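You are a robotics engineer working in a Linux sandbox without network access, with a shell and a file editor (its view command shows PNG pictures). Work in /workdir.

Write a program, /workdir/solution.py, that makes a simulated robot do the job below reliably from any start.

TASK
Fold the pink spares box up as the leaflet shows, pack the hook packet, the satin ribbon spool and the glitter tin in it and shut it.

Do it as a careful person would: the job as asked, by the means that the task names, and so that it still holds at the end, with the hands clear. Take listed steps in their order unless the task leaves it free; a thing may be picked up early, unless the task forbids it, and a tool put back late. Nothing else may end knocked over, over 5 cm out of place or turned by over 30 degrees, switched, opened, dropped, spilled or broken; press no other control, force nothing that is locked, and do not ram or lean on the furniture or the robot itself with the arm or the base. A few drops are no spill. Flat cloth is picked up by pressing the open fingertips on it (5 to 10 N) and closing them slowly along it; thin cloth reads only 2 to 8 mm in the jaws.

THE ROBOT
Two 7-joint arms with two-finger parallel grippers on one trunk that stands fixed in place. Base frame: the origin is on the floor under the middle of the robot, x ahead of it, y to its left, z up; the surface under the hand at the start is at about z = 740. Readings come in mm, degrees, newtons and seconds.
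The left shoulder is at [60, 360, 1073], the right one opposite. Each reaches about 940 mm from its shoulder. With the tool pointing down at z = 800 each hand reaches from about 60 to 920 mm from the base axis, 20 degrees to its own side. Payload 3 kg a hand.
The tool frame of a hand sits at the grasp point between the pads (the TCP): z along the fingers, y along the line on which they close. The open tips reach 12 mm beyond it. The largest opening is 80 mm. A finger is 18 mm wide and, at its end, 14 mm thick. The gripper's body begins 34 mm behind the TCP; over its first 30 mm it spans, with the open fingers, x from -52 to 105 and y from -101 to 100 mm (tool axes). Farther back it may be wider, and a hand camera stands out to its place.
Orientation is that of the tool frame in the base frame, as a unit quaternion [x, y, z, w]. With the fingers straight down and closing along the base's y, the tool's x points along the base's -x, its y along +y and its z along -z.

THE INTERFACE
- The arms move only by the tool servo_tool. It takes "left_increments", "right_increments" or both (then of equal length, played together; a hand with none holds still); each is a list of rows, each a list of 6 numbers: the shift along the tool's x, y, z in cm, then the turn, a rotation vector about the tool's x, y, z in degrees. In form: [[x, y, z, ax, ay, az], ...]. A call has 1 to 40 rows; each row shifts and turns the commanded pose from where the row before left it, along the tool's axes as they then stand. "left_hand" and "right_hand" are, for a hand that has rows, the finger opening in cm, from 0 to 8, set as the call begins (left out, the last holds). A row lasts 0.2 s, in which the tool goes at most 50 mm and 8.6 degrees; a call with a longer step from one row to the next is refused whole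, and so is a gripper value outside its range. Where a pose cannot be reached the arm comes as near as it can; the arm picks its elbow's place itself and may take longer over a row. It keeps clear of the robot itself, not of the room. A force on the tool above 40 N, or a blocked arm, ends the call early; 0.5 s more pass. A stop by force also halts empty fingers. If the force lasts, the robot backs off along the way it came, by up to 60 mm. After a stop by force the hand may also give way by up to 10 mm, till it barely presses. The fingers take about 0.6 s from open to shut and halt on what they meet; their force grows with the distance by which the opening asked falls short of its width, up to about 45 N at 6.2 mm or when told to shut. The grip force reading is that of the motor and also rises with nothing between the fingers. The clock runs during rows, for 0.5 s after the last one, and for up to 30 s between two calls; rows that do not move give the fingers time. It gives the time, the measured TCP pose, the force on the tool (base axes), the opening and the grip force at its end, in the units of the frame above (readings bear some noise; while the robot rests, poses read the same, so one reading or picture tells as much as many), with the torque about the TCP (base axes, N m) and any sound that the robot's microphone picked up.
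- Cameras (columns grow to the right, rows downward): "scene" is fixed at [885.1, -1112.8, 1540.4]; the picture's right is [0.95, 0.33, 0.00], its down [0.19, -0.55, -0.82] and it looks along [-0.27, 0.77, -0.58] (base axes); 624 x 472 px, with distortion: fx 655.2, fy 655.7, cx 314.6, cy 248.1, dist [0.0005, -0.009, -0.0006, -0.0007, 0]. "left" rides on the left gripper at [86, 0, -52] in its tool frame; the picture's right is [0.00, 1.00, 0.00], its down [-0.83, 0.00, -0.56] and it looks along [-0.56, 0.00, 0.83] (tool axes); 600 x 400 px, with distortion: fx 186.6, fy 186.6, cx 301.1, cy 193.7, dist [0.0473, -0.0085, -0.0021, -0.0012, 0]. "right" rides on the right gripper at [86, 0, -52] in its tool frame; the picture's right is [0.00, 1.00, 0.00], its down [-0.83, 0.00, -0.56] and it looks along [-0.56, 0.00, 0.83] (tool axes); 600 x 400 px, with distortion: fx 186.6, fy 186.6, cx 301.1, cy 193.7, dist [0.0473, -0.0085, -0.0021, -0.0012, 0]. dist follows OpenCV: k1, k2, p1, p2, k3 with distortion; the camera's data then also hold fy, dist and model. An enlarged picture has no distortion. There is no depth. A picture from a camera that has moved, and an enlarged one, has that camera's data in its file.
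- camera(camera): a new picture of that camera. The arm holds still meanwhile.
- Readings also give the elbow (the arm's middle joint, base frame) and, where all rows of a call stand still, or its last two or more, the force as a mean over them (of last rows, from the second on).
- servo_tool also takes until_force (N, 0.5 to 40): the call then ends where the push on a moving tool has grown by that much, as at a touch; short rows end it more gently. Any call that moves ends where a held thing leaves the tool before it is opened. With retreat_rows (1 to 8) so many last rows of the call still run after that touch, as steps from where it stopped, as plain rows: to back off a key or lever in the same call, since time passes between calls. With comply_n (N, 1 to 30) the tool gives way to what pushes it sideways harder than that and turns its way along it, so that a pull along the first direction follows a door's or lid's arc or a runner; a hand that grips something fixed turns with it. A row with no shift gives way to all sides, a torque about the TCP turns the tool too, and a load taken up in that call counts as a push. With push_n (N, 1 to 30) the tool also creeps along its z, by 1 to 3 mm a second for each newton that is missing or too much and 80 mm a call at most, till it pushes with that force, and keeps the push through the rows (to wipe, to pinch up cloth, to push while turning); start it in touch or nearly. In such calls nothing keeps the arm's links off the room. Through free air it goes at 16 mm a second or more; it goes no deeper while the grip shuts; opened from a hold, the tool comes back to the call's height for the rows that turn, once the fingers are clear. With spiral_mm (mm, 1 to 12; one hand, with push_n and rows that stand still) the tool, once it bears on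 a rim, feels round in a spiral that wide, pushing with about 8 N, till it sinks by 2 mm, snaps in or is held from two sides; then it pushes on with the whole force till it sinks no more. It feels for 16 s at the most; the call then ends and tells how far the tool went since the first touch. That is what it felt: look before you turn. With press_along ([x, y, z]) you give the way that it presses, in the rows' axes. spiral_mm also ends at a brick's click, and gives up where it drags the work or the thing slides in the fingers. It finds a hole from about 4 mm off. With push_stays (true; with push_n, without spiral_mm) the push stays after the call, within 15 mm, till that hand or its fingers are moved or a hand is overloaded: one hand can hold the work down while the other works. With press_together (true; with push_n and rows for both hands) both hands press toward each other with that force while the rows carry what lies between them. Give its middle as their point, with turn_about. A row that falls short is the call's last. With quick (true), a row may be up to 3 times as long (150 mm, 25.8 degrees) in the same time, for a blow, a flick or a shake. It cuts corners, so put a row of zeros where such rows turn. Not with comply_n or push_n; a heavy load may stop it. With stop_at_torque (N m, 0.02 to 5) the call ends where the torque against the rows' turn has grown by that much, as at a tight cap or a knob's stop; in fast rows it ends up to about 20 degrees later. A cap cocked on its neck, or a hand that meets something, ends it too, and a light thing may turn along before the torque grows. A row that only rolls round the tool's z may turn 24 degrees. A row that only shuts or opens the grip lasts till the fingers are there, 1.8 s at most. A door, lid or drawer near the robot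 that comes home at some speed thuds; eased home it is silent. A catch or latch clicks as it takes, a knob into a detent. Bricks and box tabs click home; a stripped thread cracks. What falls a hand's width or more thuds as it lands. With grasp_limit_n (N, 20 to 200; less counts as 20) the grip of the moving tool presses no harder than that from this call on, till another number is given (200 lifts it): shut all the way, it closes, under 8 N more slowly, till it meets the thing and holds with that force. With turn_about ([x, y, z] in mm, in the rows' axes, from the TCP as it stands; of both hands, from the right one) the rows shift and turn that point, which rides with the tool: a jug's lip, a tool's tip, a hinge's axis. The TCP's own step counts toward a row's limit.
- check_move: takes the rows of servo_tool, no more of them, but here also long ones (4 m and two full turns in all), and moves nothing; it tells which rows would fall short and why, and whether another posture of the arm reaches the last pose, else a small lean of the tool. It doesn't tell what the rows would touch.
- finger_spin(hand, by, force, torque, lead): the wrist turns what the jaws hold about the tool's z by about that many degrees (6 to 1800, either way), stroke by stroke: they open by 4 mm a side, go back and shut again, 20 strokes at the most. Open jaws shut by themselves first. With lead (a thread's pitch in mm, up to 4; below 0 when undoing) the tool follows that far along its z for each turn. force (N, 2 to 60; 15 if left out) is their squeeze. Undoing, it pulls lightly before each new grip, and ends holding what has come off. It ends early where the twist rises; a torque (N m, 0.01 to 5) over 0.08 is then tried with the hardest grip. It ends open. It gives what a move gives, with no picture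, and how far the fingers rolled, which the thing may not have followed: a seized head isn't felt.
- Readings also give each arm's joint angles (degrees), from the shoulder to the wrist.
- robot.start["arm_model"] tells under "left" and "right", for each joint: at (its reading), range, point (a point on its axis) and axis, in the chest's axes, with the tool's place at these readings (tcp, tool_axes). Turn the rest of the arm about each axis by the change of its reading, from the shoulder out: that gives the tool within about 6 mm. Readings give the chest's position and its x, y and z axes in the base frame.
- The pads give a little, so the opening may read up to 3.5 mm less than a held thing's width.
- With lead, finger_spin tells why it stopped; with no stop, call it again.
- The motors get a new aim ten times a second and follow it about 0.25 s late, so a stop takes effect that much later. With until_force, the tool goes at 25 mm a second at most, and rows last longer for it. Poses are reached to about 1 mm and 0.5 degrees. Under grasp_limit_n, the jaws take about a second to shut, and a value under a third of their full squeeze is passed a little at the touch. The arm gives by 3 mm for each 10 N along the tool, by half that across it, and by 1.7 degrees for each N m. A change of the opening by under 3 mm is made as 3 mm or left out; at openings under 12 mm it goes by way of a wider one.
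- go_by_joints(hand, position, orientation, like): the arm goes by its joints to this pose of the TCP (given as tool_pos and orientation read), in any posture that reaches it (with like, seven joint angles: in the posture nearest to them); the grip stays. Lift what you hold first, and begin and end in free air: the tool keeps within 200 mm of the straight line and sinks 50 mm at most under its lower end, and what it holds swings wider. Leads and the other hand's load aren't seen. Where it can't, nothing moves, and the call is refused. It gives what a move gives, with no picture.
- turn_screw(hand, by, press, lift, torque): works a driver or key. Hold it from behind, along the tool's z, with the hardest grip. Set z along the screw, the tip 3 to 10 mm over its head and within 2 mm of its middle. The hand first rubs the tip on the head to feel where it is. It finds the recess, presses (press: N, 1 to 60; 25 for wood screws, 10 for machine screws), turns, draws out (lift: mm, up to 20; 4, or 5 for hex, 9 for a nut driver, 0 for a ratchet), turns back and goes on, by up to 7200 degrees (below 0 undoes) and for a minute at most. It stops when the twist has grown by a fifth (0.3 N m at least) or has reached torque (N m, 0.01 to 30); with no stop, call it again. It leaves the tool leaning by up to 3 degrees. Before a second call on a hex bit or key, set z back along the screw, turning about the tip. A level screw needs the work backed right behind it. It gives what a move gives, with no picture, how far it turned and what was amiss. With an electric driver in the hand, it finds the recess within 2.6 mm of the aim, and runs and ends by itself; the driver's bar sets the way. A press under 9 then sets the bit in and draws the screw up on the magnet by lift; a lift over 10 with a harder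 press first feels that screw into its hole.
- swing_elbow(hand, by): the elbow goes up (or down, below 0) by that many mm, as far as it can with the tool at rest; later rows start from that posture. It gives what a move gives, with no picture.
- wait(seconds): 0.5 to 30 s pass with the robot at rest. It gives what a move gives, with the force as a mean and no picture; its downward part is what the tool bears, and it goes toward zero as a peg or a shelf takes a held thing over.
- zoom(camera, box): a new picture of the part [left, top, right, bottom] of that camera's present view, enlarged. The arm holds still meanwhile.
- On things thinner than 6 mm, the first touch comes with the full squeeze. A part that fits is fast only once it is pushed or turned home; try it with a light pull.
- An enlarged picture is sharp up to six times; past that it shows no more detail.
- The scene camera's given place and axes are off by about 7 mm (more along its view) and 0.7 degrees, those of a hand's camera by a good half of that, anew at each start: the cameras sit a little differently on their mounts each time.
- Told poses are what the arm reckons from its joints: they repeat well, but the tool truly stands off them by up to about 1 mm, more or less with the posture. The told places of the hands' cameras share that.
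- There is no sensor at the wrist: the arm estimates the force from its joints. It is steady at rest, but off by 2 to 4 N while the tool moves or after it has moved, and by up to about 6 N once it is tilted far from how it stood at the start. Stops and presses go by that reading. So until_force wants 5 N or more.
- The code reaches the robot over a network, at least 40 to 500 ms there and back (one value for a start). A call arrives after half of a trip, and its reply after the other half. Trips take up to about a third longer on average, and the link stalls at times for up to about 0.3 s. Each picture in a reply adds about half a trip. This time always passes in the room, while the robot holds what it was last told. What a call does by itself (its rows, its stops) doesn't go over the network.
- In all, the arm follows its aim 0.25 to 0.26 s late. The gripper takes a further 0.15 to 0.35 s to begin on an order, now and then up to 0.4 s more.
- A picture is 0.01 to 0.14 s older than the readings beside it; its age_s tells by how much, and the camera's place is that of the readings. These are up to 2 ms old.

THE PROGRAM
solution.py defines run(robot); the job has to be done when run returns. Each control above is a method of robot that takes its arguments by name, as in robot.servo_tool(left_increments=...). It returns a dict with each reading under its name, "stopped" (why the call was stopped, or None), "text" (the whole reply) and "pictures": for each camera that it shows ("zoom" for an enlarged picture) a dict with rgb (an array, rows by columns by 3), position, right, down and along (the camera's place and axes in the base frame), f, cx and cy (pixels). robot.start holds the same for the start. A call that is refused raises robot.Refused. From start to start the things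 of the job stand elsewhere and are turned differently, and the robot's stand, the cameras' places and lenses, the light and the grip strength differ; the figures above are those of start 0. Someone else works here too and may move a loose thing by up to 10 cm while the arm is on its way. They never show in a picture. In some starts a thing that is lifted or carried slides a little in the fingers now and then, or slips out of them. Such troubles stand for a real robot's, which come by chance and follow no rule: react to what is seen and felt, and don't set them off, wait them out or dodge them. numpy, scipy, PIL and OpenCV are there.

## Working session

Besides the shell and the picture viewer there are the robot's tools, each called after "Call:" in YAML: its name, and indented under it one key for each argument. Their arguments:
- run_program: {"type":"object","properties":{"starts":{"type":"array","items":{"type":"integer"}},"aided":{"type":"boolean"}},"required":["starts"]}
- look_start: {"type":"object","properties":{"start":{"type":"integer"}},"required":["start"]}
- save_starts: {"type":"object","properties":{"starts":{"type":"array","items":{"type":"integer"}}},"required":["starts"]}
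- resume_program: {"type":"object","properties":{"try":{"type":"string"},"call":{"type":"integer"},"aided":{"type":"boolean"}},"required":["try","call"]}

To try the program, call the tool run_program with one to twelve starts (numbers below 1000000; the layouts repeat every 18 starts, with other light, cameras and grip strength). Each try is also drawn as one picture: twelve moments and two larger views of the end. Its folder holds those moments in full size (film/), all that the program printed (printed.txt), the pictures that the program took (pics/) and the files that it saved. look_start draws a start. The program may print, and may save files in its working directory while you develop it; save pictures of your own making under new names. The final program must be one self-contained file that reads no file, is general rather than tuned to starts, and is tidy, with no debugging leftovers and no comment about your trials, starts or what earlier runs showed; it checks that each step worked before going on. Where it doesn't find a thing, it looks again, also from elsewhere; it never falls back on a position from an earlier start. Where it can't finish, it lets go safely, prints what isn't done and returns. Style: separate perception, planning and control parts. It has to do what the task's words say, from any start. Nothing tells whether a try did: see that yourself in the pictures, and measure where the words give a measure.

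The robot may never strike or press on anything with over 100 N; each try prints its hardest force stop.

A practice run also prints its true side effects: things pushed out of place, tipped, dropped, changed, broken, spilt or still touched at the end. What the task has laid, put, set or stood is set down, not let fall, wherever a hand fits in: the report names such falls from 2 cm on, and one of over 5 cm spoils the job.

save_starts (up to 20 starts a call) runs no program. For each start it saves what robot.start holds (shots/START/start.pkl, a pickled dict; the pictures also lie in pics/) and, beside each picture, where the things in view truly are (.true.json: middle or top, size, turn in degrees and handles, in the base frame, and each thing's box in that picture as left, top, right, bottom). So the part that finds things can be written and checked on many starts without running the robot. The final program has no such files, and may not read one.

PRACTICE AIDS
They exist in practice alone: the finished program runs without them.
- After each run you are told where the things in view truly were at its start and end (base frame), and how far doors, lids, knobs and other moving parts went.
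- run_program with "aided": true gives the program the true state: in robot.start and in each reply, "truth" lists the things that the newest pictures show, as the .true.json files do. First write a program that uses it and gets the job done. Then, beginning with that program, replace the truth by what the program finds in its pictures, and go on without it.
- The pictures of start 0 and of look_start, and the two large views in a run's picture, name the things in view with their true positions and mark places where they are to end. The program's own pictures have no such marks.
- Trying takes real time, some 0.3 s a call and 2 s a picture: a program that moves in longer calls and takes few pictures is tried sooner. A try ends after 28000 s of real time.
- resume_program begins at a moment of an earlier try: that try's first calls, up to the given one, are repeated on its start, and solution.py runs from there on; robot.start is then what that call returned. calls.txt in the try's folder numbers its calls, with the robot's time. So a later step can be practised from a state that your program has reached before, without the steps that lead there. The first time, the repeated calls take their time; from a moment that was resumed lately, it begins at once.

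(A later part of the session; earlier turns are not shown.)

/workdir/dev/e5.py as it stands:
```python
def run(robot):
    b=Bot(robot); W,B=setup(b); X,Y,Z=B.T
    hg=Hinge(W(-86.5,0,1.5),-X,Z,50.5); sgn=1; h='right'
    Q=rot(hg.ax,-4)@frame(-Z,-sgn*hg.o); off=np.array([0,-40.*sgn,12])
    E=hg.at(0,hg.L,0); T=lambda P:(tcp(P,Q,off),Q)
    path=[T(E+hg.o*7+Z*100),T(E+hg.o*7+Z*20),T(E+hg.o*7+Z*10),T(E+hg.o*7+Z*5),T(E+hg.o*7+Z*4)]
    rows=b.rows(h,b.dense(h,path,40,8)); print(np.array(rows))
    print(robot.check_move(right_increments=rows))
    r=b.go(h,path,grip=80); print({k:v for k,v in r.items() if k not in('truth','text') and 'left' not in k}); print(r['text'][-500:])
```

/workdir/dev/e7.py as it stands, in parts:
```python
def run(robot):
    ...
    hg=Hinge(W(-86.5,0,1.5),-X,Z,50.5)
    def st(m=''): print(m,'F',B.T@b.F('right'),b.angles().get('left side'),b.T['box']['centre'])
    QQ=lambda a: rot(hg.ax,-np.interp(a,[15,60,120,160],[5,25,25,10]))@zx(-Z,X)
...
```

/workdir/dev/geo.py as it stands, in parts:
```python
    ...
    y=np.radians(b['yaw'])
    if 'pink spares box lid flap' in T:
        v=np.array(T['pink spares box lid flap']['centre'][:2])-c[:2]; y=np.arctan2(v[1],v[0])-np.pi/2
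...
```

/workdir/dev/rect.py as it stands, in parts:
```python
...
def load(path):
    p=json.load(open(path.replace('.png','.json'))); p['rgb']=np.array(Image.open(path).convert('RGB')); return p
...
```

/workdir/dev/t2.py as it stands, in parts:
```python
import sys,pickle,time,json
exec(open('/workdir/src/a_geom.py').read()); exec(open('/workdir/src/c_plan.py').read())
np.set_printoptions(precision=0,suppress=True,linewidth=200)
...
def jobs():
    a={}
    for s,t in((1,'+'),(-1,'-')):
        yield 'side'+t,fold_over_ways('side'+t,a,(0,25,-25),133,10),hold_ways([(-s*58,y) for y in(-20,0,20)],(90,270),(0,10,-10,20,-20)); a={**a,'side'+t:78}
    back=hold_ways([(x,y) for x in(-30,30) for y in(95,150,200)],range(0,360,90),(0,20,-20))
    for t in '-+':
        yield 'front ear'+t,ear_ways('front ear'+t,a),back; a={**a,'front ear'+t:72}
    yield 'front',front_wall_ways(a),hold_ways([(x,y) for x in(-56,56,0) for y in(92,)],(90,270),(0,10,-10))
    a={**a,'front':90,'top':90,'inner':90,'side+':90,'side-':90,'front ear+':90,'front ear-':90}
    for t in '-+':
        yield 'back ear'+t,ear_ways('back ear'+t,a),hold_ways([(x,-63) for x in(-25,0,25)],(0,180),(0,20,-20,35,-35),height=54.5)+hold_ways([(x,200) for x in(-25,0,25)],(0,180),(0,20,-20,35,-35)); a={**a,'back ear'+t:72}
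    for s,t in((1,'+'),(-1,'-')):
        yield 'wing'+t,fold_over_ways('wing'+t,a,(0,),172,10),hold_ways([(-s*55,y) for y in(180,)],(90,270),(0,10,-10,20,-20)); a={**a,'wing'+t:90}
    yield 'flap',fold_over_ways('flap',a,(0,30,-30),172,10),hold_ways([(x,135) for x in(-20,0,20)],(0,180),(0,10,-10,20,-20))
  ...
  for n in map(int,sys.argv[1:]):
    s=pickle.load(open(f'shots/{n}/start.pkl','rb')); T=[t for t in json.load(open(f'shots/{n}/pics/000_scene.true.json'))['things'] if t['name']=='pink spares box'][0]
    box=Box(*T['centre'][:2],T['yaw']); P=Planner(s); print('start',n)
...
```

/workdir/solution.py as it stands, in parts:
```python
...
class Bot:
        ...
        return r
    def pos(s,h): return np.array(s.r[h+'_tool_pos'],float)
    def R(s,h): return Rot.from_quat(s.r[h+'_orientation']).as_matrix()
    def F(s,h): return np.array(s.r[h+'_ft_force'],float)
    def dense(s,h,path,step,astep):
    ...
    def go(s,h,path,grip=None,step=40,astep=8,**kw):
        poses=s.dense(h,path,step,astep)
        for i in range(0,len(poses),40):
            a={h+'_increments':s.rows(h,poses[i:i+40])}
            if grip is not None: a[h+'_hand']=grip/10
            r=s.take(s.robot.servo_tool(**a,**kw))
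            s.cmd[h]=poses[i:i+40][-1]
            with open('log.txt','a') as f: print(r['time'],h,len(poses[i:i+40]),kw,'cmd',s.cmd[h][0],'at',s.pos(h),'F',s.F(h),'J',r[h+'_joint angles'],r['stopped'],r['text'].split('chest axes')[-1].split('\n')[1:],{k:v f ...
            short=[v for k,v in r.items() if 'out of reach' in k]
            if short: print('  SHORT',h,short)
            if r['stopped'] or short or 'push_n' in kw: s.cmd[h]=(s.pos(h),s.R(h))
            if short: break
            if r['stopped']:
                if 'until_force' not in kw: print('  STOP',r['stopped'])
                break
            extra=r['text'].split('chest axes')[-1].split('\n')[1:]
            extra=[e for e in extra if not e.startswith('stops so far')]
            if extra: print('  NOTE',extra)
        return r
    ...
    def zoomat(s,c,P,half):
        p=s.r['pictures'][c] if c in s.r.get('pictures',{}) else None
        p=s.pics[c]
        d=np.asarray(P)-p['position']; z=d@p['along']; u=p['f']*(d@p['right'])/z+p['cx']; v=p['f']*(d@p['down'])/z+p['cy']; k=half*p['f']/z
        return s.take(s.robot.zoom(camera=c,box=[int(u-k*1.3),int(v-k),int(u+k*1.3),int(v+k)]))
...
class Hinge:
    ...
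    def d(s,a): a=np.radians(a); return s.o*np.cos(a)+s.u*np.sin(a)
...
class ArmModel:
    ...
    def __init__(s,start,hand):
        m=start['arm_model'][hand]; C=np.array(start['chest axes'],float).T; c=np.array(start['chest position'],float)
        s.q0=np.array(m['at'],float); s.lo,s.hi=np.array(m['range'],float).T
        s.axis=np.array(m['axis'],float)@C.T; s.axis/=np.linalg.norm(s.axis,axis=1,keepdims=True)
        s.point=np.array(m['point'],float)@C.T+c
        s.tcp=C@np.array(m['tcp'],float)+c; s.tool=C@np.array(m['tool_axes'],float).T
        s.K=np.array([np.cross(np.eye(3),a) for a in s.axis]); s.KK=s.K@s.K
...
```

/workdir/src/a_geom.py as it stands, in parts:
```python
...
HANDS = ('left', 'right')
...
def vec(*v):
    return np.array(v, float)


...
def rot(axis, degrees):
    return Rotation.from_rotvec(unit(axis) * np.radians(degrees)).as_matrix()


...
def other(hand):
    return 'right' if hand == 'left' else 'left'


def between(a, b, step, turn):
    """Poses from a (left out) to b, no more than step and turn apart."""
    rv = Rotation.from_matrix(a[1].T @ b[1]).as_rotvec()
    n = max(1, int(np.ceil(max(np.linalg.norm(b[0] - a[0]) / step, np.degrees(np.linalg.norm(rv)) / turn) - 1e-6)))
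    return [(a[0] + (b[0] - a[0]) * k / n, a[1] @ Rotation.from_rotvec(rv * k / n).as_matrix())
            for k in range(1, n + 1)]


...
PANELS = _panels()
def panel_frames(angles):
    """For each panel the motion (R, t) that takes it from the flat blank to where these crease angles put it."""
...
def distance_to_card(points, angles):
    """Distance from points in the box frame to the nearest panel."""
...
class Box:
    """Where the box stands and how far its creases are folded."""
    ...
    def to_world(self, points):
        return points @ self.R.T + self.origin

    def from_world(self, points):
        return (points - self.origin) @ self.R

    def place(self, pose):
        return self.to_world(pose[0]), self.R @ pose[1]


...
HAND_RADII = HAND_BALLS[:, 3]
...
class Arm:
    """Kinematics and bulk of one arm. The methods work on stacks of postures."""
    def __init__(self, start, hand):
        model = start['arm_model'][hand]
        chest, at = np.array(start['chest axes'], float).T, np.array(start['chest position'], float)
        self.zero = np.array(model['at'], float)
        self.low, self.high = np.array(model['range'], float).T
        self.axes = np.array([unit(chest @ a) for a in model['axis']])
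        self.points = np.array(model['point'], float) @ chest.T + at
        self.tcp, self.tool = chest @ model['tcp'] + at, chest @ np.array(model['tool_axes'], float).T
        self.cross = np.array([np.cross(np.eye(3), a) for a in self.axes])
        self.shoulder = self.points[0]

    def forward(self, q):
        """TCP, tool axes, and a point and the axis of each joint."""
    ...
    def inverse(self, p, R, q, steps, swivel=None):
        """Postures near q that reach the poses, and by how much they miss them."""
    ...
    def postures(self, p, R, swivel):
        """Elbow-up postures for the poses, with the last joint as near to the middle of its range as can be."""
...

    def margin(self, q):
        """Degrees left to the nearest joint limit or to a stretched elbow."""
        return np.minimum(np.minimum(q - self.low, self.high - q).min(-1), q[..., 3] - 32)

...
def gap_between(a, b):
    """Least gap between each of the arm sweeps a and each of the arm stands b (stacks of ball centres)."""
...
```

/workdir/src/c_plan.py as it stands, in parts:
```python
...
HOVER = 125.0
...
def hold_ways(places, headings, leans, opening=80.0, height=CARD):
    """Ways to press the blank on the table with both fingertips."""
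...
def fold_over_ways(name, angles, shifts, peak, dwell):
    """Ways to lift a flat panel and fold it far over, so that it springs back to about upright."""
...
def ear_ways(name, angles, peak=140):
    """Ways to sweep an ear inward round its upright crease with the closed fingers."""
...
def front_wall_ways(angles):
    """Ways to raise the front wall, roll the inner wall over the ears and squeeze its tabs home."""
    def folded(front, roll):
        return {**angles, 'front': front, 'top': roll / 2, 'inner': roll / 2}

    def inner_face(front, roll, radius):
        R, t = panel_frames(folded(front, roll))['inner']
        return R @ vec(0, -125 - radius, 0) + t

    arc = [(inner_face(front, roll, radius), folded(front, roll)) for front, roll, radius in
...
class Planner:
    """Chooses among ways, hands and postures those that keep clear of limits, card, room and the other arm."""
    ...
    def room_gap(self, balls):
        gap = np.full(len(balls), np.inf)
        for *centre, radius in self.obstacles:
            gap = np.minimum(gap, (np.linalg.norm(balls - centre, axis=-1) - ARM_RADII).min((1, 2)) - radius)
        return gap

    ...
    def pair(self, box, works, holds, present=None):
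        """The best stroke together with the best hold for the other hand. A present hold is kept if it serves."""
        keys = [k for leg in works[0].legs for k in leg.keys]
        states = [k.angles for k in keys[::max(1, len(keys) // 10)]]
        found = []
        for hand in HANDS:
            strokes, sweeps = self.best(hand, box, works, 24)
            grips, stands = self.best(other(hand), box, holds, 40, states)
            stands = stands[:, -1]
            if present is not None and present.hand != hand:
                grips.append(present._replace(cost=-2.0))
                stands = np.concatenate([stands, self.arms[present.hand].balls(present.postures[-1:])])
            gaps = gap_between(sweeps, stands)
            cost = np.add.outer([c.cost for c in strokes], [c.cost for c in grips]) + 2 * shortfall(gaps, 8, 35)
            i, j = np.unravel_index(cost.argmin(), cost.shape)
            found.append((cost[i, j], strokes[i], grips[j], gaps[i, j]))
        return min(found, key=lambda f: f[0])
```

```bash
cd /workdir/src; cat >> c_plan.py <<'E'

    def park(self, hand, q):
        """A posture high up on the arm's own side, with the hand turned as it is in q."""
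        arm = self.arms[hand]
        parked = vec(0, -5, 0, 122, 0, 53, np.clip(q[6], -180, 90))
        parked[0] = 12
        return parked

    def trip_gap(self, hand, start, end, others, box):
        """How near the arm comes to anything as its joints go from one posture to another."""
        q = start + np.linspace(0, 1, 14)[1:, None] * (end - start)
        balls = self.arms[hand].balls(q)
        stand = self.arms[other(hand)].balls(others[None])
        card = distance_to_card(box.from_world(balls[:, :len(HAND_RADII)]), box.angles) - HAND_RADII
        return min(gap_between(balls[None], stand)[0, 0], self.room_gap(balls[None])[0], card.min() + 10)

    def route(self, box, now, goals):
        """Trips (hand, posture) that bring each hand in turn to the start of its choice."""
        first = goals[0].hand
        best = None
        for parked in ((), (other(first),), (first,), (other(first), first), (first, other(first))):
            if any(now[hand] is None for hand in parked):
                continue
            at = {hand: q if q is not None else goals[0].postures[-1] for hand, q in now.items()}
            trips = [(hand, self.park(hand, at[hand]), None) for hand in parked]
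            trips += [(goal.hand, goal.postures[0], goal) for goal in goals]
            gap = np.inf
            for hand, q, goal in trips:
                gap = min(gap, self.trip_gap(hand, at[hand], q, at[other(hand)], box))
                at[hand] = q
                if goal is not None:
                    sweep = self.arms[hand].balls(goal.postures[::3])
                    gap = min(gap, 15 + gap_between(sweep[None], self.arms[other(hand)].balls(at[other(hand)][None]))[0, 0])
                    at[hand] = goal.postures[-1]
            score = min(gap, 25) - 2 * len(parked)
            if best is None or score > best[0]:
                best = score, trips
        return best[1]
E
cat > d_ctrl.py <<'E'


# ======================================================================== control

class Hands:
    """Moves the arms and keeps their latest readings."""

    def __init__(self, robot, planner):
        self.robot, self.planner = robot, planner
        self.reading = dict(robot.start)
        self.aim = {hand: self.pose(hand) for hand in HANDS}
        self.holding = None

    def note(self, reply):
        self.reading.update(reply)
        return reply

    def pose(self, hand):
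        return (np.array(self.reading[hand + '_tool_pos'], float),
                Rotation.from_quat(self.reading[hand + '_orientation']).as_matrix())

    def joints(self, hand):
        return np.array(self.reading[hand + '_joint angles'], float)

    def force(self, hand):
        return np.array(self.reading[hand + '_ft_force'], float)

    def wait(self, seconds):
        self.note(self.robot.wait(seconds=seconds))

    def servo(self, hand, poses, opening=None, **options):
        """Takes a hand through poses (base frame). Tells whether it got to the last one."""
        path = [self.aim[hand]]
        for pose in poses:
            path += between(path[-1], pose, 36, 8)
        rows = [[*(a[1].T @ (b[0] - a[0]) / 10), *Rotation.from_matrix(a[1].T @ b[1]).as_rotvec(degrees=True)]
                for a, b in zip(path, path[1:])]
        if opening is not None:
            options[hand + '_hand'] = opening / 10
        for first in range(0, len(rows), 40):
            options[hand + '_increments'] = np.array(rows[first:first + 40]).tolist()
            reply = self.note(self.robot.servo_tool(**options))
            if reply['stopped'] or any('out of reach' in name for name in reply):
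                self.aim[hand] = self.pose(hand)
                return False
        self.aim[hand] = path[-1]
        return True

    def go(self, hand, q):
        """Takes an arm to a posture by its joints."""
        p, R, _, _ = self.planner.arms[hand].forward(q[None])
        reply = self.note(self.robot.go_by_joints(hand=hand, position=p[0].tolist(), like=q.tolist(),
                                                  orientation=Rotation.from_matrix(R[0]).as_quat().tolist()))
        self.aim[hand] = self.pose(hand) if reply['stopped'] else (p[0], R[0])

    def follow(self, hand, box, legs):
        for leg in legs:
            options = dict(leg.options)
            dwell = options.pop('dwell', 0)
            if not self.servo(hand, [box.place(k) for k in leg.keys], leg.opening, **options):
                return False
            if dwell:
                self.wait(dwell)
        return True

    def hold(self, box, choice):
        """Presses the blank on the table and leaves the push standing."""
        hand = choice.hand
        self.follow(hand, box, choice.legs)
        down = self.aim[hand][1].T @ -Z
        self.servo(hand, [self.aim[hand]] * 4, push_n=22, push_stays=True, press_along=down.tolist())
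        self.holding = choice

    def let_go(self):
        if self.holding is not None:
            hand, self.holding = self.holding.hand, None
            p, R = self.aim[hand]
            self.servo(hand, [(p + height * Z, R) for height in (8, 20, HOVER)])
            self.aim[hand] = self.pose(hand)
E
cat > ../dev/dbg.py <<'E'

# ---- development helpers
np.set_printoptions(precision=1,suppress=True,linewidth=220)
NAMES={'left side':'side-','right side':'side+','left front ear':'front ear-','right front ear':'front ear+','left back ear':'back ear-','right back ear':'back ear+','front wall':'front','wall top':'top','inner wall':'inner','back wall':'back','lid':'lid','lid flap':'flap','left lid wing':'wing-','right lid wing':'wing+'}
class Spy:
    """wraps robot: logs calls, keeps the truth"""
    def __init__(s,robot): s.r=robot; s.start=robot.start; s.Refused=robot.Refused; s.T={}; s.n=0; s.take(robot.start); s.scene=robot.start.get('pictures',{}).get('scene')
    def take(s,r):
        s.last={**getattr(s,'last',{}),**r}; tr=r.get('truth')
        if tr:
            things=tr['things'] if isinstance(tr,dict) and 'things' in tr else tr
            if isinstance(things,dict): things=[t for v in things.values() for t in (v['things'] if isinstance(v,dict) else v)]
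            s.fresh={}
            for t in things:
                n=t['name'].replace('pink spares box ',''); s.T[NAMES.get(n,n)]=t; s.fresh[NAMES.get(n,n)]=t
    def angles(s,fresh=True): return {k:t['now'] for k,t in (s.fresh if fresh else s.T).items() if 'now' in t}
    def ang(s): return ' '.join(f'{k.replace("front ear","fe").replace("back ear","be")}={v:.0f}' for k,v in sorted(s.angles().items()) if abs(v)>1) if hasattr(s,'fresh') else ''
    def box(s):
        t=s.T['pink spares box']; b=Box(*t['centre'][:2],t['yaw'],s.angles(False))
        A=[];B=[]
        for n,(R,tt) in panel_frames(b.angles).items():
            if n in s.fresh and n in('side+','side-','front','back','lid','flap','top','inner') and 'pink spares box' in s.fresh and (PANELS[n].parent=='base' or PANELS[n].parent in s.fresh): A.append((R@PANELS[n].hinge+tt)[:2]); B.append(s.fresh[n]['pivot'][:2])
        if len(A)>=2:
            A=np.array(A+[[0,0]]);B=np.array(B+[t['centre'][:2]]); a=A-A.mean(0); c=B-B.mean(0)
            yaw=np.degrees(np.arctan2((a[:,0]*c[:,1]-a[:,1]*c[:,0]).sum(),(a*c).sum())); o=B.mean(0)-rot(Z,yaw)[:2,:2]@A.mean(0)
            b=Box(*o,yaw,b.angles)
        return b
    def __getattr__(s,name):
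        f=getattr(s.r,name)
        def call(**k):
            s.n+=1
            try: r=f(**k)
            except s.Refused as e:
                print(s.n,name,'REFUSED',e,file=open('log.txt','a')); raise
            s.take(r)
            if name=='camera' and k['camera']=='scene': s.scene=r['pictures']['scene']
            if name not in('camera','zoom','check_move'):
                h=k.get('hand') or ('left' if 'left_increments' in k else 'right')
                extra=[e for e in r['text'].split('chest axes')[-1].split('\n')[1:] if e and not e.startswith(('stops so far','truth'))]
                bx=s.T.get('pink spares box',{})
                print(s.n,f"{r['time']:.0f}s",name[:5],h[0],len(k.get(h+'_increments',[])),np.array(r[h+'_tool_pos']).round(),'F',np.array(r[h+'_ft_force']).round(),'w',r[h+'_grip_width'],r['stopped'] or '',*[e[:150] for e in extra],'|',bx.get('centre'),bx.get('yaw'),bx.get('tilt') or '',s.ang(),file=open('log.txt','a'))
            return r
        return call
    def say(s,*a): print('#',*a,file=open('log.txt','a'))
    def shot(s,P,half=150):
        if s.scene is None: s.camera(camera='scene')
        p=s.scene; d=np.asarray(P)-p['position']; z=d@p['along']; u=p['f']*(d@p['right'])/z+p['cx']; v=p['f']*(d@p['down'])/z+p['cy']; k=half*p['f']/z
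        H,W=p['rgb'].shape[:2]; u=np.clip(u,k*1.3,W-k*1.3); v=np.clip(v,k,H-k)
        return s.zoom(camera='scene',box=[int(u-k*1.3),int(v-k),int(u+k*1.3),int(v+k)])
class Lab:
    def __init__(s,robot,n=1):
        import pickle
        s.spy=Spy(robot); st=dict(robot.start)
        if 'arm_model' not in st: st={**st,**MODEL}
        s.P=Planner(st); s.H=Hands(s.spy,s.P); s.angles={}
    def box(s):
        b=s.spy.box(); b.angles={**s.angles,**s.spy.angles()}; s.angles=b.angles; return b
    def bring(s,box,goals):
        H=s.H; now={h:(None if H.holding is not None and H.holding.hand==h else H.joints(h)) for h in HANDS}
        if H.holding is not None:
            trips=[(goals[0].hand,goals[0].postures[0],goals[0])]
            if s.P.trip_gap(goals[0].hand,H.joints(goals[0].hand),goals[0].postures[0],H.joints(H.holding.hand),box)<12: trips=[(goals[0].hand,s.P.park(goals[0].hand,goals[0].postures[0]),None)]+trips
        else: trips=s.P.route(box,now,goals)
        for h,q,g in trips:
            H.go(h,q)
            if g is not None and g is not goals[-1]: H.hold(box,g)
    def setup(s,name,works,holds):
        box=s.box(); H=s.H; c,w,h,gap=s.P.pair(box,works,holds,H.holding)
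        s.spy.say(name,f'cost {c:.1f} gap {gap:.0f}',w.hand,f'{w.cost:.1f} {h.cost:.1f}','hold',h.legs[0].keys[-1].p,h.legs[0].keys[-1].R[:,0])
        if H.holding is not None and h.legs is H.holding.legs: s.bring(box,[w])
        else: H.let_go(); s.bring(box,[h,w])
        return w
    def do(s,name,works,holds,shots=(),at=(0,0,30),half=130):
        w=s.setup(name,works,holds); s.run(w,shots,at,half); return w
    def run(s,w,shots=(),at=(0,0,30),half=130):
        box=s.box()
        for i,leg in enumerate(w.legs):
            if not s.H.follow(w.hand,box,[leg]): s.spy.say('LEG FAILED',i)
            if i in shots or i-len(w.legs) in shots: s.spy.shot(box.to_world(np.array(at,float)),half)
E
cd /workdir; cat > dev/x1.py <<'E'
def run(robot):
    L=Lab(robot); A=lambda: dict(L.box().angles)
    for s,t in((1,'+'),(-1,'-')):
        L.do('side'+t,fold_over_ways('side'+t,A(),(0,25,-25),133,12),hold_ways([(-s*58,y) for y in(-20,0,20)],(90,270),(0,10,-10,20,-20)),shots=(-2,))
    back=hold_ways([(x,y) for x in(-30,30) for y in(95,150,200)],range(0,360,90),(0,20,-20))
    for t in '-+':
        L.do('front ear'+t,ear_ways('front ear'+t,A()),back,shots=(-2,),at=(0,-50,30))
    L.spy.shot(L.box().to_world(vec(0,-50,30)),130)
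    L.do('front',front_wall_ways(A()),hold_ways([(x,92) for x in(-56,56,0)],(90,270),(0,10,-10)),shots=(3,4,5,6,7,9),at=(0,-60,30))
E
cat > mk.sh <<'E'
#!/bin/bash
cd /workdir; cat src/[a-d]_*.py dev/dbg.py "$@" > solution.py; python3 -m py_compile solution.py
E
chmod +x mk.sh; ./mk.sh dev/x1.py
python3 - <<'E'
import pickle
exec(open('/workdir/src/a_geom.py').read())
s=pickle.load(open('/workdir/shots/0/start.pkl','rb'))
for h in HANDS: print(Arm(s,h).forward(vec(12,-5,0,122,0,53,0)[None])[:2])
E
```

```text
(array([[ 604.87432925,  244.17150365, 1105.48048285]]), array([[[-9.63237652e-01,  2.08073624e-01,  1.69937374e-01],
        [ 2.04902157e-01,  9.78113212e-01, -3.61904320e-02],
        [-1.73748243e-01, -3.94951427e-05, -9.84790126e-01]]]))
(array([[ 604.70073026, -244.40898752, 1105.46149988]]), array([[[-9.63307838e-01, -2.07737802e-01,  1.69951375e-01],
        [-2.04580236e-01,  9.78184653e-01,  3.60818112e-02],
        [-1.73739420e-01, -1.06124822e-05, -9.84791802e-01]]]))
```

Call:
run_program:
  starts: [3]
  aided: true

```text
start 3: the program crashed; ended at 0 s after 0 calls; force stops 0; side effects: none; picture: runs/018_start3/film.png
truly, at the start (base frame, mm): pink spares box middle [546.0, -200.0, 741.0], turned 51.0 degrees; hook packet middle [607.0, -2.0, 749.0], turned 135.0 degrees; pink spares box inside top [545.0, -199.0, 743.0], turned 51.0 degrees; satin ribbon spool middle [805.0, -209.0, 749.0], turned -39.0 degrees; glitter tin middle [714.0, -92.0, 749.0], turned 47.0 degrees; box leaflet middle [759.0, 66.0, 873.0], turned -45.0 degrees; pink spares box left side middle [476.0, -288.0, 741.0], turned to -0.0 degrees (shut 90.0, open 0.0); pink spares box right lid wing middle [467.0, -8.0, 741.0], turned to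 0.0 degrees (shut 90.0, open 0.0); pink spares box left back ear middle [405.0, -231.0, 741.0], turned to 0.0 degrees (shut 90.0, open 0.0); pink spares box left front ear middle [549.0, -346.0, 741.0], turned to -0.0 degrees (shut 90.0, open 0.0); pink spares box right back ear middle [544.0, -55.0, 741.0], turned to 0.0 degrees (shut 90.0, open 0.0); pink spares box back wall middle [474.0, -143.0, 741.0], turned to -0.0 degrees (shut 90.0, open 0.0); pink spares box front wall middle [618.0, -258.0, 741.0], turned to -0.0 degrees (shut 90.0, open 0.0); pink spares box left lid wing middle [341.0, -165.0, 741.0], turned to 0.0 degrees (shut 90.0, open 0.0); pink spares box wall top middle [641.0, -276.0, 741.0], turned to -0.0 degrees (shut 90.0, open 0.0); pink spares box lid middle [406.0, -88.0, 741.0], turned to -0.0 degrees (shut 90.0, open 0.0)
truly, at the end (base frame, mm): pink spares box middle [546.0, -200.0, 741.0], turned 51.0 degrees; hook packet middle [607.0, -2.0, 749.0], turned 135.0 degrees; pink spares box inside top [545.0, -199.0, 743.0], turned 51.0 degrees; satin ribbon spool middle [805.0, -209.0, 749.0], turned -39.0 degrees; glitter tin middle [714.0, -92.0, 749.0], turned 47.0 degrees; box leaflet middle [759.0, 66.0, 873.0], turned -45.0 degrees; pink spares box left side middle [476.0, -288.0, 741.0], turned to -0.0 degrees (shut 90.0, open 0.0); pink spares box right lid wing middle [467.0, -8.0, 741.0], turned to 0.0 degrees (shut 90.0, open 0.0); pink spares box left back ear middle [405.0, -231.0, 741.0], turned to 0.0 degrees (shut 90.0, open 0.0); pink spares box left front ear middle [549.0, -346.0, 741.0], turned to -0.0 degrees (shut 90.0, open 0.0); pink spares box right back ear middle [544.0, -55.0, 741.0], turned to 0.0 degrees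 (shut 90.0, open 0.0); pink spares box back wall middle [474.0, -143.0, 741.0], turned to -0.0 degrees (shut 90.0, open 0.0); pink spares box front wall middle [618.0, -258.0, 741.0], turned to -0.0 degrees (shut 90.0, open 0.0); pink spares box left lid wing middle [341.0, -165.0, 741.0], turned to 0.0 degrees (shut 90.0, open 0.0); pink spares box wall top middle [641.0, -276.0, 741.0], turned to -0.0 degrees (shut 90.0, open 0.0); pink spares box lid middle [406.0, -88.0, 741.0], turned to -0.0 degrees (shut 90.0, open 0.0)
truly, parts that move: pink spares box left side turns from 90 (shut) to 0 (open) degrees: -0 at the start, -0 to -0 on the way, -0 at the end; pink spares box right lid wing turns from 90 (shut) to 0 (open) degrees: 0 at the start, 0 to 0 on the way, 0 at the end; pink spares box left back ear turns from 90 (shut) to 0 (open) degrees: 0 at the start, 0 to 0 on the way, 0 at the end; pink spares box left front ear turns from 90 (shut) to 0 (open) degrees: -0 at the start, -0 to -0 on the way, -0 at the end; pink spares box right back ear turns from 90 (shut) to 0 (open) degrees: 0 at the start, 0 to 0 on the way, 0 at the end; pink spares box back wall turns from 90 (shut) to 0 (open) degrees: -0 at the start, -0 to -0 on the way, -0 at the end; pink spares box front wall turns from 90 (shut) to 0 (open) degrees: -0 at the start, -0 to -0 on the way, -0 at the end; pink spares box left lid wing turns from 90 (shut) to 0 (open) degrees: 0 at the start, 0 to 0 on the way, 0 at the end
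Traceback (most recent call last):
  File "solution.py", line 689, in run
    L=Lab(robot); A=lambda: dict(L.box().angles)
  File "solution.py", line 661, in __init__
    s.spy=Spy(robot); st=dict(robot.start)
          ~~~^^^^^^^
  File "solution.py", line 615, in __init__
    def __init__(s,robot): s.r=robot; s.start=robot.start; s.Refused=robot.Refused; s.T={}; s.n=0; s.take(robot.start); s.scene=robot.start.get('pictures',{}).get('scene')
                                                                                                   ~~~~~~^^^^^^^^^^^^^
  File "solution.py", line 617, in take
    s.last={**getattr(s,'last',{}),**r}; tr=r.get('truth')
           ^^^^^^^^^^^^^^^^^^^^^^^^^^^^
TypeError: 'function' object is not a mapping
```

```bash
cd /workdir; python3 - <<'E'
import pickle
s=open('dev/dbg.py').read()
s=s.replace("def __init__(s,robot): s.r=robot;","def __init__(s,robot): s.last={}; s.fresh={}; s.r=robot;").replace("{**getattr(s,'last',{}),**r}","{**s.last,**r}")
st=pickle.load(open('shots/0/start.pkl','rb'))
s+="MODEL="+repr({k:st[k] for k in('arm_model','chest axes','chest position')})+"\n"
open('dev/dbg.py','w').write(s)
s=open('src/c_plan.py').read()
s=s.replace("""        arm = self.arms[hand]
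        parked = vec(0, -5, 0, 122, 0, 53, np.clip(q[6], -180, 90))
        parked[0] = 12
        return parked
""","""        return vec(8, -20, 0, 137, 0, 63, np.clip(q[6], -180, 90))
""")
open('src/c_plan.py','w').write(s)
E
cat > dev/fake.py <<'E'
"""kinematic stand-in for smoke tests: python3 dev/fake.py N"""
import sys,pickle,json,os,numpy as np
os.chdir('/tmp'); open('log.txt','w')
G={}; exec(compile(open('/workdir/solution.py').read(),'solution.py','exec'),G)
Rot=G['Rotation']
class Fake:
    class Refused(Exception): pass
    def __init__(s,n):
        s.start=pickle.load(open(f'/workdir/shots/{n}/start.pkl','rb')); s.start['truth']=json.load(open(f'/workdir/shots/{n}/pics/000_scene.true.json'))['things']
        s.A={h:G['Arm'](s.start,h) for h in('left','right')}; s.q={h:s.A[h].zero.copy() for h in s.A}; s.t=0; s.cmd={h:s.fk(h) for h in s.A}; s.w={h:80. for h in s.A}
    def fk(s,h): p,R,_,_=s.A[h].forward(s.q[h][None]); return p[0],R[0]
    def rep(s,**k):
        r={k:v for k,v in s.start.items() if k not in('pictures','arm_model')}; r.update(time=s.t,text='chest axes',**k)
        for h in s.A: p,R=s.fk(h); r.update({h+'_tool_pos':p.tolist(),h+'_orientation':Rot.from_matrix(R).as_quat().tolist(),h+'_joint angles':s.q[h].tolist(),h+'_grip_width':s.w[h]})
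        return r
    def servo_tool(s,**k):
        for h in s.A:
            rows=k.get(h+'_increments')
            if not rows: continue
            assert len(rows)<=40
            if h+'_hand' in k: s.w[h]=k[h+'_hand']*10
            for r in np.array(rows):
                assert np.linalg.norm(r[:3])<=5 and np.linalg.norm(r[3:])<=8.6,r
                p,R=s.cmd[h]; s.cmd[h]=(p+R@r[:3]*10,R@Rot.from_rotvec(r[3:],degrees=True).as_matrix())
                q,e=s.A[h].inverse(s.cmd[h][0][None],s.cmd[h][1][None],s.q[h][None],5); s.q[h]=q[0]; s.t+=.2
                if e[0]>2: print('out of reach',h,e,q); return s.rep(**{h+' hand out of reach':1})
        s.t+=.7; return s.rep()
    def go_by_joints(s,hand,position,orientation,like):
        s.t+=2+np.abs(np.array(like)-s.q[hand]).max()/50; s.q[hand]=np.array(like); s.cmd[hand]=s.fk(hand); return s.rep()
    def wait(s,seconds): s.t+=seconds; return s.rep()
    def camera(s,camera): return s.rep(pictures=s.start['pictures'])
    def zoom(s,camera,box): return s.rep(pictures={'zoom':s.start['pictures'][camera]})
f=Fake(int(sys.argv[1])); G['run'](f); print('ok',round(f.t),'s'); print(''.join(l for l in open('log.txt') if l[0]=='#'))
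E
./mk.sh dev/x1.py; python3 dev/fake.py 3
```

```text
ok 150 s
# side+ cost 1.6 gap 36 left 0.0 1.6 hold [-53.7 -20.   17.5] [-0.9  0.  -0.3]
# side- cost 1.7 gap 28 right 0.6 0.5 hold [51.3 20.  16.6] [ 1.  -0.  -0.2]
# front ear- cost -2.0 gap 36 right 0.0 -2.0 hold [51.3 20.  16.6] [ 1.  -0.  -0.2]
# front ear+ cost 0.0 gap 37 right 0.0 0.0 hold [-30.  150.   15.2] [0. 1. 0.]
# front cost -1.9 gap 31 right 0.0 -2.0 hold [-30.  150.   15.2] [0. 1. 0.]
```

```bash
cd /workdir; python3 - <<'E'
s=open('src/c_plan.py').read()
s=s.replace("""            if present is not None and present.hand != hand:
                grips.append(present._replace(cost=-2.0))
                stands = np.concatenate([stands, self.arms[present.hand].balls(present.postures[-1:])])
""","""            if present is not None and present.hand != hand:
                grips = [c._replace(cost=c.cost - 3) if c.legs is present.legs else c for c in grips]
""")
open('src/c_plan.py','w').write(s)
s=open('dev/dbg.py').read()
s=s.replace("if H.holding is not None and h.legs is H.holding.legs:","if H.holding is not None and h.legs is H.holding.legs and h.hand==H.holding.hand:")
open('dev/dbg.py','w').write(s)
E
./mk.sh dev/x1.py; python3 dev/fake.py 3
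```

```text
ok 162 s
# side+ cost 1.6 gap 36 left 0.0 1.6 hold [-53.7 -20.   17.5] [-0.9  0.  -0.3]
# side- cost 1.7 gap 28 right 0.6 0.5 hold [51.3 20.  16.6] [ 1.  -0.  -0.2]
# front ear- cost 0.0 gap 53 right 0.0 0.0 hold [-30.  150.   15.2] [0. 1. 0.]
# front ear+ cost -3.0 gap 37 right 0.0 -3.0 hold [-30.  150.   15.2] [0. 1. 0.]
# front cost 0.9 gap 38 right 0.9 0.0 hold [56.  92.  15.2] [-1.  0.  0.]
```

Call:
run_program:
  starts: [3]
  aided: true

```text
start 3: the program crashed; ended at 7 s after 4 calls; force stops 0; side effects: spares box is still touched; spares box front is still touched; picture: runs/019_start3/film.png
truly, at the start (base frame, mm): pink spares box middle [546.0, -200.0, 741.0], turned 51.0 degrees; hook packet middle [607.0, -2.0, 749.0], turned 135.0 degrees; pink spares box inside top [545.0, -199.0, 743.0], turned 51.0 degrees; satin ribbon spool middle [805.0, -209.0, 749.0], turned -39.0 degrees; glitter tin middle [714.0, -92.0, 749.0], turned 47.0 degrees; box leaflet middle [759.0, 66.0, 873.0], turned -45.0 degrees; pink spares box left side middle [476.0, -288.0, 741.0], turned to -0.0 degrees (shut 90.0, open 0.0); pink spares box right lid wing middle [467.0, -8.0, 741.0], turned to 0.0 degrees (shut 90.0, open 0.0); pink spares box left back ear middle [405.0, -231.0, 741.0], turned to 0.0 degrees (shut 90.0, open 0.0); pink spares box left front ear middle [549.0, -346.0, 741.0], turned to -0.0 degrees (shut 90.0, open 0.0); pink spares box right back ear middle [544.0, -55.0, 741.0], turned to 0.0 degrees (shut 90.0, open 0.0); pink spares box back wall middle [474.0, -143.0, 741.0], turned to -0.0 degrees (shut 90.0, open 0.0); pink spares box front wall middle [618.0, -258.0, 741.0], turned to -0.0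 degrees (shut 90.0, open 0.0); pink spares box left lid wing middle [341.0, -165.0, 741.0], turned to 0.0 degrees (shut 90.0, open 0.0); pink spares box wall top middle [641.0, -276.0, 741.0], turned to -0.0 degrees (shut 90.0, open 0.0); pink spares box lid middle [406.0, -88.0, 741.0], turned to -0.0 degrees (shut 90.0, open 0.0)
truly, at the end (base frame, mm): pink spares box middle [546.0, -200.0, 741.0], turned 51.0 degrees; hook packet middle [607.0, -2.0, 749.0], turned 135.0 degrees; pink spares box inside top [545.0, -199.0, 743.0], turned 51.0 degrees; satin ribbon spool middle [805.0, -209.0, 749.0], turned -39.0 degrees; glitter tin middle [714.0, -92.0, 749.0], turned 47.0 degrees; pink spares box left side middle [476.0, -288.0, 741.0], turned to 0.0 degrees (shut 90.0, open 0.0); pink spares box front wall middle [618.0, -258.0, 741.0], turned to 0.0 degrees (shut 90.0, open 0.0); pink spares box left front ear middle [549.0, -346.0, 742.0], turned to 0.0 degrees (shut 90.0, open 0.0); pink spares box wall top middle [641.0, -276.0, 742.0], turned to -0.0 degrees (shut 90.0, open 0.0); pink spares box back wall middle [474.0, -143.0, 741.0], turned to 0.0 degrees (shut 90.0, open 0.0); pink spares box left back ear middle [405.0, -231.0, 741.0], turned to 0.0 degrees (shut 90.0, open 0.0); pink spares box inner wall middle [663.0, -294.0, 742.0], turned to -0.0 degrees (shut 90.0, open 0.0); pink spares box right side middle [616.0, -113.0, 741.0], turned to 0.0 degrees (shut 90.0, open 0.0); pink spares box right front ear middle [688.0, -170.0, 742.0], turned to -0.0 degrees (shut 90.0, open 0.0); pink spares box right back ear middle [545.0, -56.0, 741.0], turned to 0.0 degrees (shut 90.0, open 0.0); pink spares box lid middle [406.0, -88.0, 742.0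], turned to -0.0 degrees (shut 90.0, open 0.0)
truly, parts that move: pink spares box left side turns from 90 (shut) to 0 (open) degrees: -0 at the start, -0 to -0 on the way, 0 at the end; pink spares box right lid wing turns from 90 (shut) to 0 (open) degrees: 0 at the start, 0 to 0 on the way, 0 at the end; pink spares box left back ear turns from 90 (shut) to 0 (open) degrees: 0 at the start, 0 to 0 on the way, 0 at the end; pink spares box left front ear turns from 90 (shut) to 0 (open) degrees: -0 at the start, -0 to -0 on the way, 0 at the end; pink spares box right back ear turns from 90 (shut) to 0 (open) degrees: 0 at the start, 0 to 0 on the way, 0 at the end; pink spares box back wall turns from 90 (shut) to 0 (open) degrees: -0 at the start, -0 to -0 on the way, 0 at the end; pink spares box front wall turns from 90 (shut) to 0 (open) degrees: -0 at the start, -0 to -0 on the way, 0 at the end; pink spares box left lid wing turns from 90 (shut) to 0 (open) degrees: 0 at the start, 0 to 0 on the way, 0 at the end
Traceback (most recent call last):
  File "solution.py", line 688, in run
    L.do('side'+t,fold_over_ways('side'+t,A(),(0,25,-25),133,12),hold_ways([(-s*58,y) for y in(-20,0,20)],(90,270),(0,10,-10,20,-20)),shots=(-2,))
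    ~~~~^^^^^^^^^^^^^^^^^^^^^^^^^^^^^^^^^^^^^^^^^^^^^^^^^^^^^^^^^^^^^^^^^^^^^^^^^^^^^^^^^^^^^^^^^^^^^^^^^^^^^^^^^^^^^^^^^^^^^^^^^^^^^^^^^^^^^^^^^^
  File "solution.py", line 678, in do
    w=s.setup(name,works,holds); s.run(w,shots,at,half); return w
  File "solution.py", line 675, in setup
    else: H.let_go(); s.bring(box,[h,w])
                      ~~~~~~~^^^^^^^^^^^
  File "solution.py", line 669, in bring
    H.go(h,q)
    ~~~~^^^^^
  File "solution.py", line 577, in go
    reply = self.note(self.robot.go_by_joints(hand=hand, position=p[0].tolist(), like=q.tolist(),
                      ~~~~~~~~~~~~~~~~~~~~~~~^^^^^^^^^^^^^^^^^^^^^^^^^^^^^^^^^^^^^^^^^^^^^^^^^^^^
  File "solution.py", line 636, in call
    try: r=f(**k)
           ~^^^^^
Refused: it found no way there; nothing moved
```

```bash
cd /workdir; cut -c1-200 runs/019_start3/log.txt
```

```text
# side+ cost 1.6 gap 36 left 0.0 1.6 hold [-53.7 -20.   17.5] [-0.9  0.  -0.3]
1 4s go_by r 0 [ 528. -255.  883.] F [-2. -0.  2.] w 80.0  | [546.0, -200.0, 741.0] 51.0  
2 6s servo r 7 [ 528. -255.  757.] F [0. 0. 2.] w 80.0  | [546.0, -200.0, 741.0] 51.0  
3 7s servo r 4 [ 528. -255.  757.] F [-2.  1. 23.] w 80.0  | [546.0, -200.0, 741.0] 51.0  
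4 go_by_joints REFUSED it found no way there; nothing moved
```

```bash
cd /workdir; python3 - <<'E'
s=open('src/d_ctrl.py').read()
old=s[s.index("    def go(self, hand, q):"):s.index("    def follow(self")]
new='''    def go(self, hand, q):
        """Takes an arm to a posture. The servo does not steer the elbow, so that is set on the way if need be."""
        arm = self.planner.arms[hand]
        poses, reached = arm.trip(self.joints(hand), q)
        if np.abs(reached - q).max() > 14:
            for share in (0.6, 0.3, 0.0):
                waypoint = q + (1 - share) * (self.planner.park(hand, q) - q) * vec(1, 1, 0, 1, 0, 1, 0)
                if self.go_by_joints(hand, waypoint):
                    break
            poses, reached = arm.trip(self.joints(hand), q)
        return self.servo(hand, poses, step=60, turn=16, quick=True)

    def go_by_joints(self, hand, q):
        p, R, _, _ = self.planner.arms[hand].forward(q[None])
        try:
            reply = self.note(self.robot.go_by_joints(hand=hand, position=p[0].tolist(), like=q.tolist(),
                                                      orientation=Rotation.from_matrix(R[0]).as_quat().tolist()))
        except self.robot.Refused:
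            return False
        self.aim[hand] = self.pose(hand) if reply['stopped'] else (p[0], R[0])
        return True

'''
s=s.replace(old,new).replace("opening=None, **options):","opening=None, step=36, turn=8, **options):").replace("pose, 36, 8)","pose, step, turn)")
open('src/d_ctrl.py','w').write(s)
s=open('src/a_geom.py').read()
s=s.replace("    def margin(self, q):",'''    def trip(self, start, end):
        """The tool's poses as the joints go evenly between postures, and the posture that the servo would end in."""
        tcp = self.forward(np.array([start, end]))[0]
        count = int(max(np.abs(end - start).max() / 12, np.linalg.norm(tcp[1] - tcp[0]) / 40)) + 2
        share = (1 - np.cos(np.linspace(0, np.pi, count + 1)[1:])) / 4 + np.linspace(0, 0.5, count + 1)[1:]
        p, R, _, _ = self.forward(start + share[:, None] * (end - start))
        q = start[None]
        for i in range(count):
            q = self.inverse(p[i:i + 1], R[i:i + 1], q, 3)[0]
        return list(zip(p, R)), q[0]

    def margin(self, q):''')
open('src/a_geom.py','w').write(s)
s=open('dev/fake.py').read()
s=s.replace("<=5 and np.linalg.norm(r[3:])<=8.6,r","<=5*(3 if k.get('quick') else 1) and np.linalg.norm(r[3:])<=8.6*(3 if k.get('quick') else 1),r")
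open('dev/fake.py','w').write(s)
E
./mk.sh dev/x1.py; python3 dev/fake.py 3 | head -1; grep -c go_by /tmp/log.txt
```

```text
ok 158 s
2
```

Call:
run_program:
  starts: [3]
  aided: true

```text
start 3: the program ran to its end; ended at 157 s after 68 calls; force stops 4, the hardest at 40 N; side effects: none; picture: runs/020_start3/film.png
truly, at the start (base frame, mm): pink spares box middle [546.0, -200.0, 741.0], turned 51.0 degrees; hook packet middle [607.0, -2.0, 749.0], turned 135.0 degrees; pink spares box inside top [545.0, -199.0, 743.0], turned 51.0 degrees; satin ribbon spool middle [805.0, -209.0, 749.0], turned -39.0 degrees; glitter tin middle [714.0, -92.0, 749.0], turned 47.0 degrees; box leaflet middle [759.0, 66.0, 873.0], turned -45.0 degrees; pink spares box left side middle [476.0, -288.0, 741.0], turned to -0.0 degrees (shut 90.0, open 0.0); pink spares box right lid wing middle [467.0, -8.0, 741.0], turned to 0.0 degrees (shut 90.0, open 0.0); pink spares box left back ear middle [405.0, -231.0, 741.0], turned to 0.0 degrees (shut 90.0, open 0.0); pink spares box left front ear middle [549.0, -346.0, 741.0], turned to -0.0 degrees (shut 90.0, open 0.0); pink spares box right back ear middle [544.0, -55.0, 741.0], turned to 0.0 degrees (shut 90.0, open 0.0); pink spares box back wall middle [474.0, -143.0, 741.0], turned to -0.0 degrees (shut 90.0, open 0.0); pink spares box front wall middle [618.0, -258.0, 741.0], turned to -0.0 degrees (shut 90.0, open 0.0); pink spares box left lid wing middle [341.0, -165.0, 741.0], turned to 0.0 degrees (shut 90.0, open 0.0); pink spares box wall top middle [641.0, -276.0, 741.0], turned to -0.0 degrees (shut 90.0, open 0.0); pink spares box lid middle [406.0, -88.0, 741.0], turned to -0.0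 degrees (shut 90.0, open 0.0)
truly, at the end (base frame, mm): pink spares box middle [554.0, -206.0, 741.0], turned 51.0 degrees; hook packet middle [607.0, -2.0, 749.0], turned 135.0 degrees; pink spares box inside top [553.0, -205.0, 743.0], turned 51.0 degrees; satin ribbon spool middle [805.0, -209.0, 749.0], turned -39.0 degrees; glitter tin middle [714.0, -92.0, 749.0], turned 47.0 degrees; pink spares box back wall middle [482.0, -148.0, 741.0], turned to 0.0 degrees (shut 90.0, open 0.0); pink spares box right back ear middle [553.0, -61.0, 742.0], turned to 0.1 degrees (shut 90.0, open 0.0); pink spares box right lid wing middle [475.0, -13.0, 742.0], turned to 0.2 degrees (shut 90.0, open 0.0); pink spares box lid middle [414.0, -94.0, 741.0], turned to -0.0 degrees (shut 90.0, open 0.0); pink spares box right side middle [624.0, -119.0, 742.0], turned to 0.7 degrees (shut 90.0, open 0.0); pink spares box front wall middle [626.0, -264.0, 742.0], turned to 0.0 degrees (shut 90.0, open 0.0); pink spares box left back ear middle [412.0, -236.0, 743.0], turned to 0.1 degrees (shut 90.0, open 0.0); pink spares box lid flap middle [350.0, -42.0, 742.0], turned to 0.0 degrees (shut 90.0, open 0.0); pink spares box wall top middle [648.0, -282.0, 742.0], turned to -0.1 degrees (shut 90.0, open 0.0); pink spares box left lid wing middle [349.0, -171.0, 742.0], turned to 0.3 degrees (shut 90.0, open 0.0); pink spares box left front ear middle [556.0, -351.0, 743.0], turned to 0.0 degrees (shut 90.0, open 0.0)
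truly, parts that move: pink spares box left side turns from 90 (shut) to 0 (open) degrees: -0 at the start, -0 to 2.6 on the way, 2.6 at the end; pink spares box right lid wing turns from 90 (shut) to 0 (open) degrees: 0 at the start, 0 to 0.2 on the way, 0.2 at the end; pink spares box left back ear turns from 90 (shut) to 0 (open) degrees: 0 at the start, 0 to 0.1 on the way, 0.1 at the end; pink spares box left front ear turns from 90 (shut) to 0 (open) degrees: -0 at the start, -0 to -0 on the way, 0 at the end; pink spares box right back ear turns from 90 (shut) to 0 (open) degrees: 0 at the start, 0 to 0.1 on the way, 0.1 at the end; pink spares box back wall turns from 90 (shut) to 0 (open) degrees: -0 at the start, -0.1 to 0.1 on the way, 0 at the end; pink spares box front wall turns from 90 (shut) to 0 (open) degrees: -0 at the start, -0 to -0 on the way, 0 at the end; pink spares box left lid wing turns from 90 (shut) to 0 (open) degrees: 0 at the start, 0 to 0.3 on the way, 0.3 at the end
```

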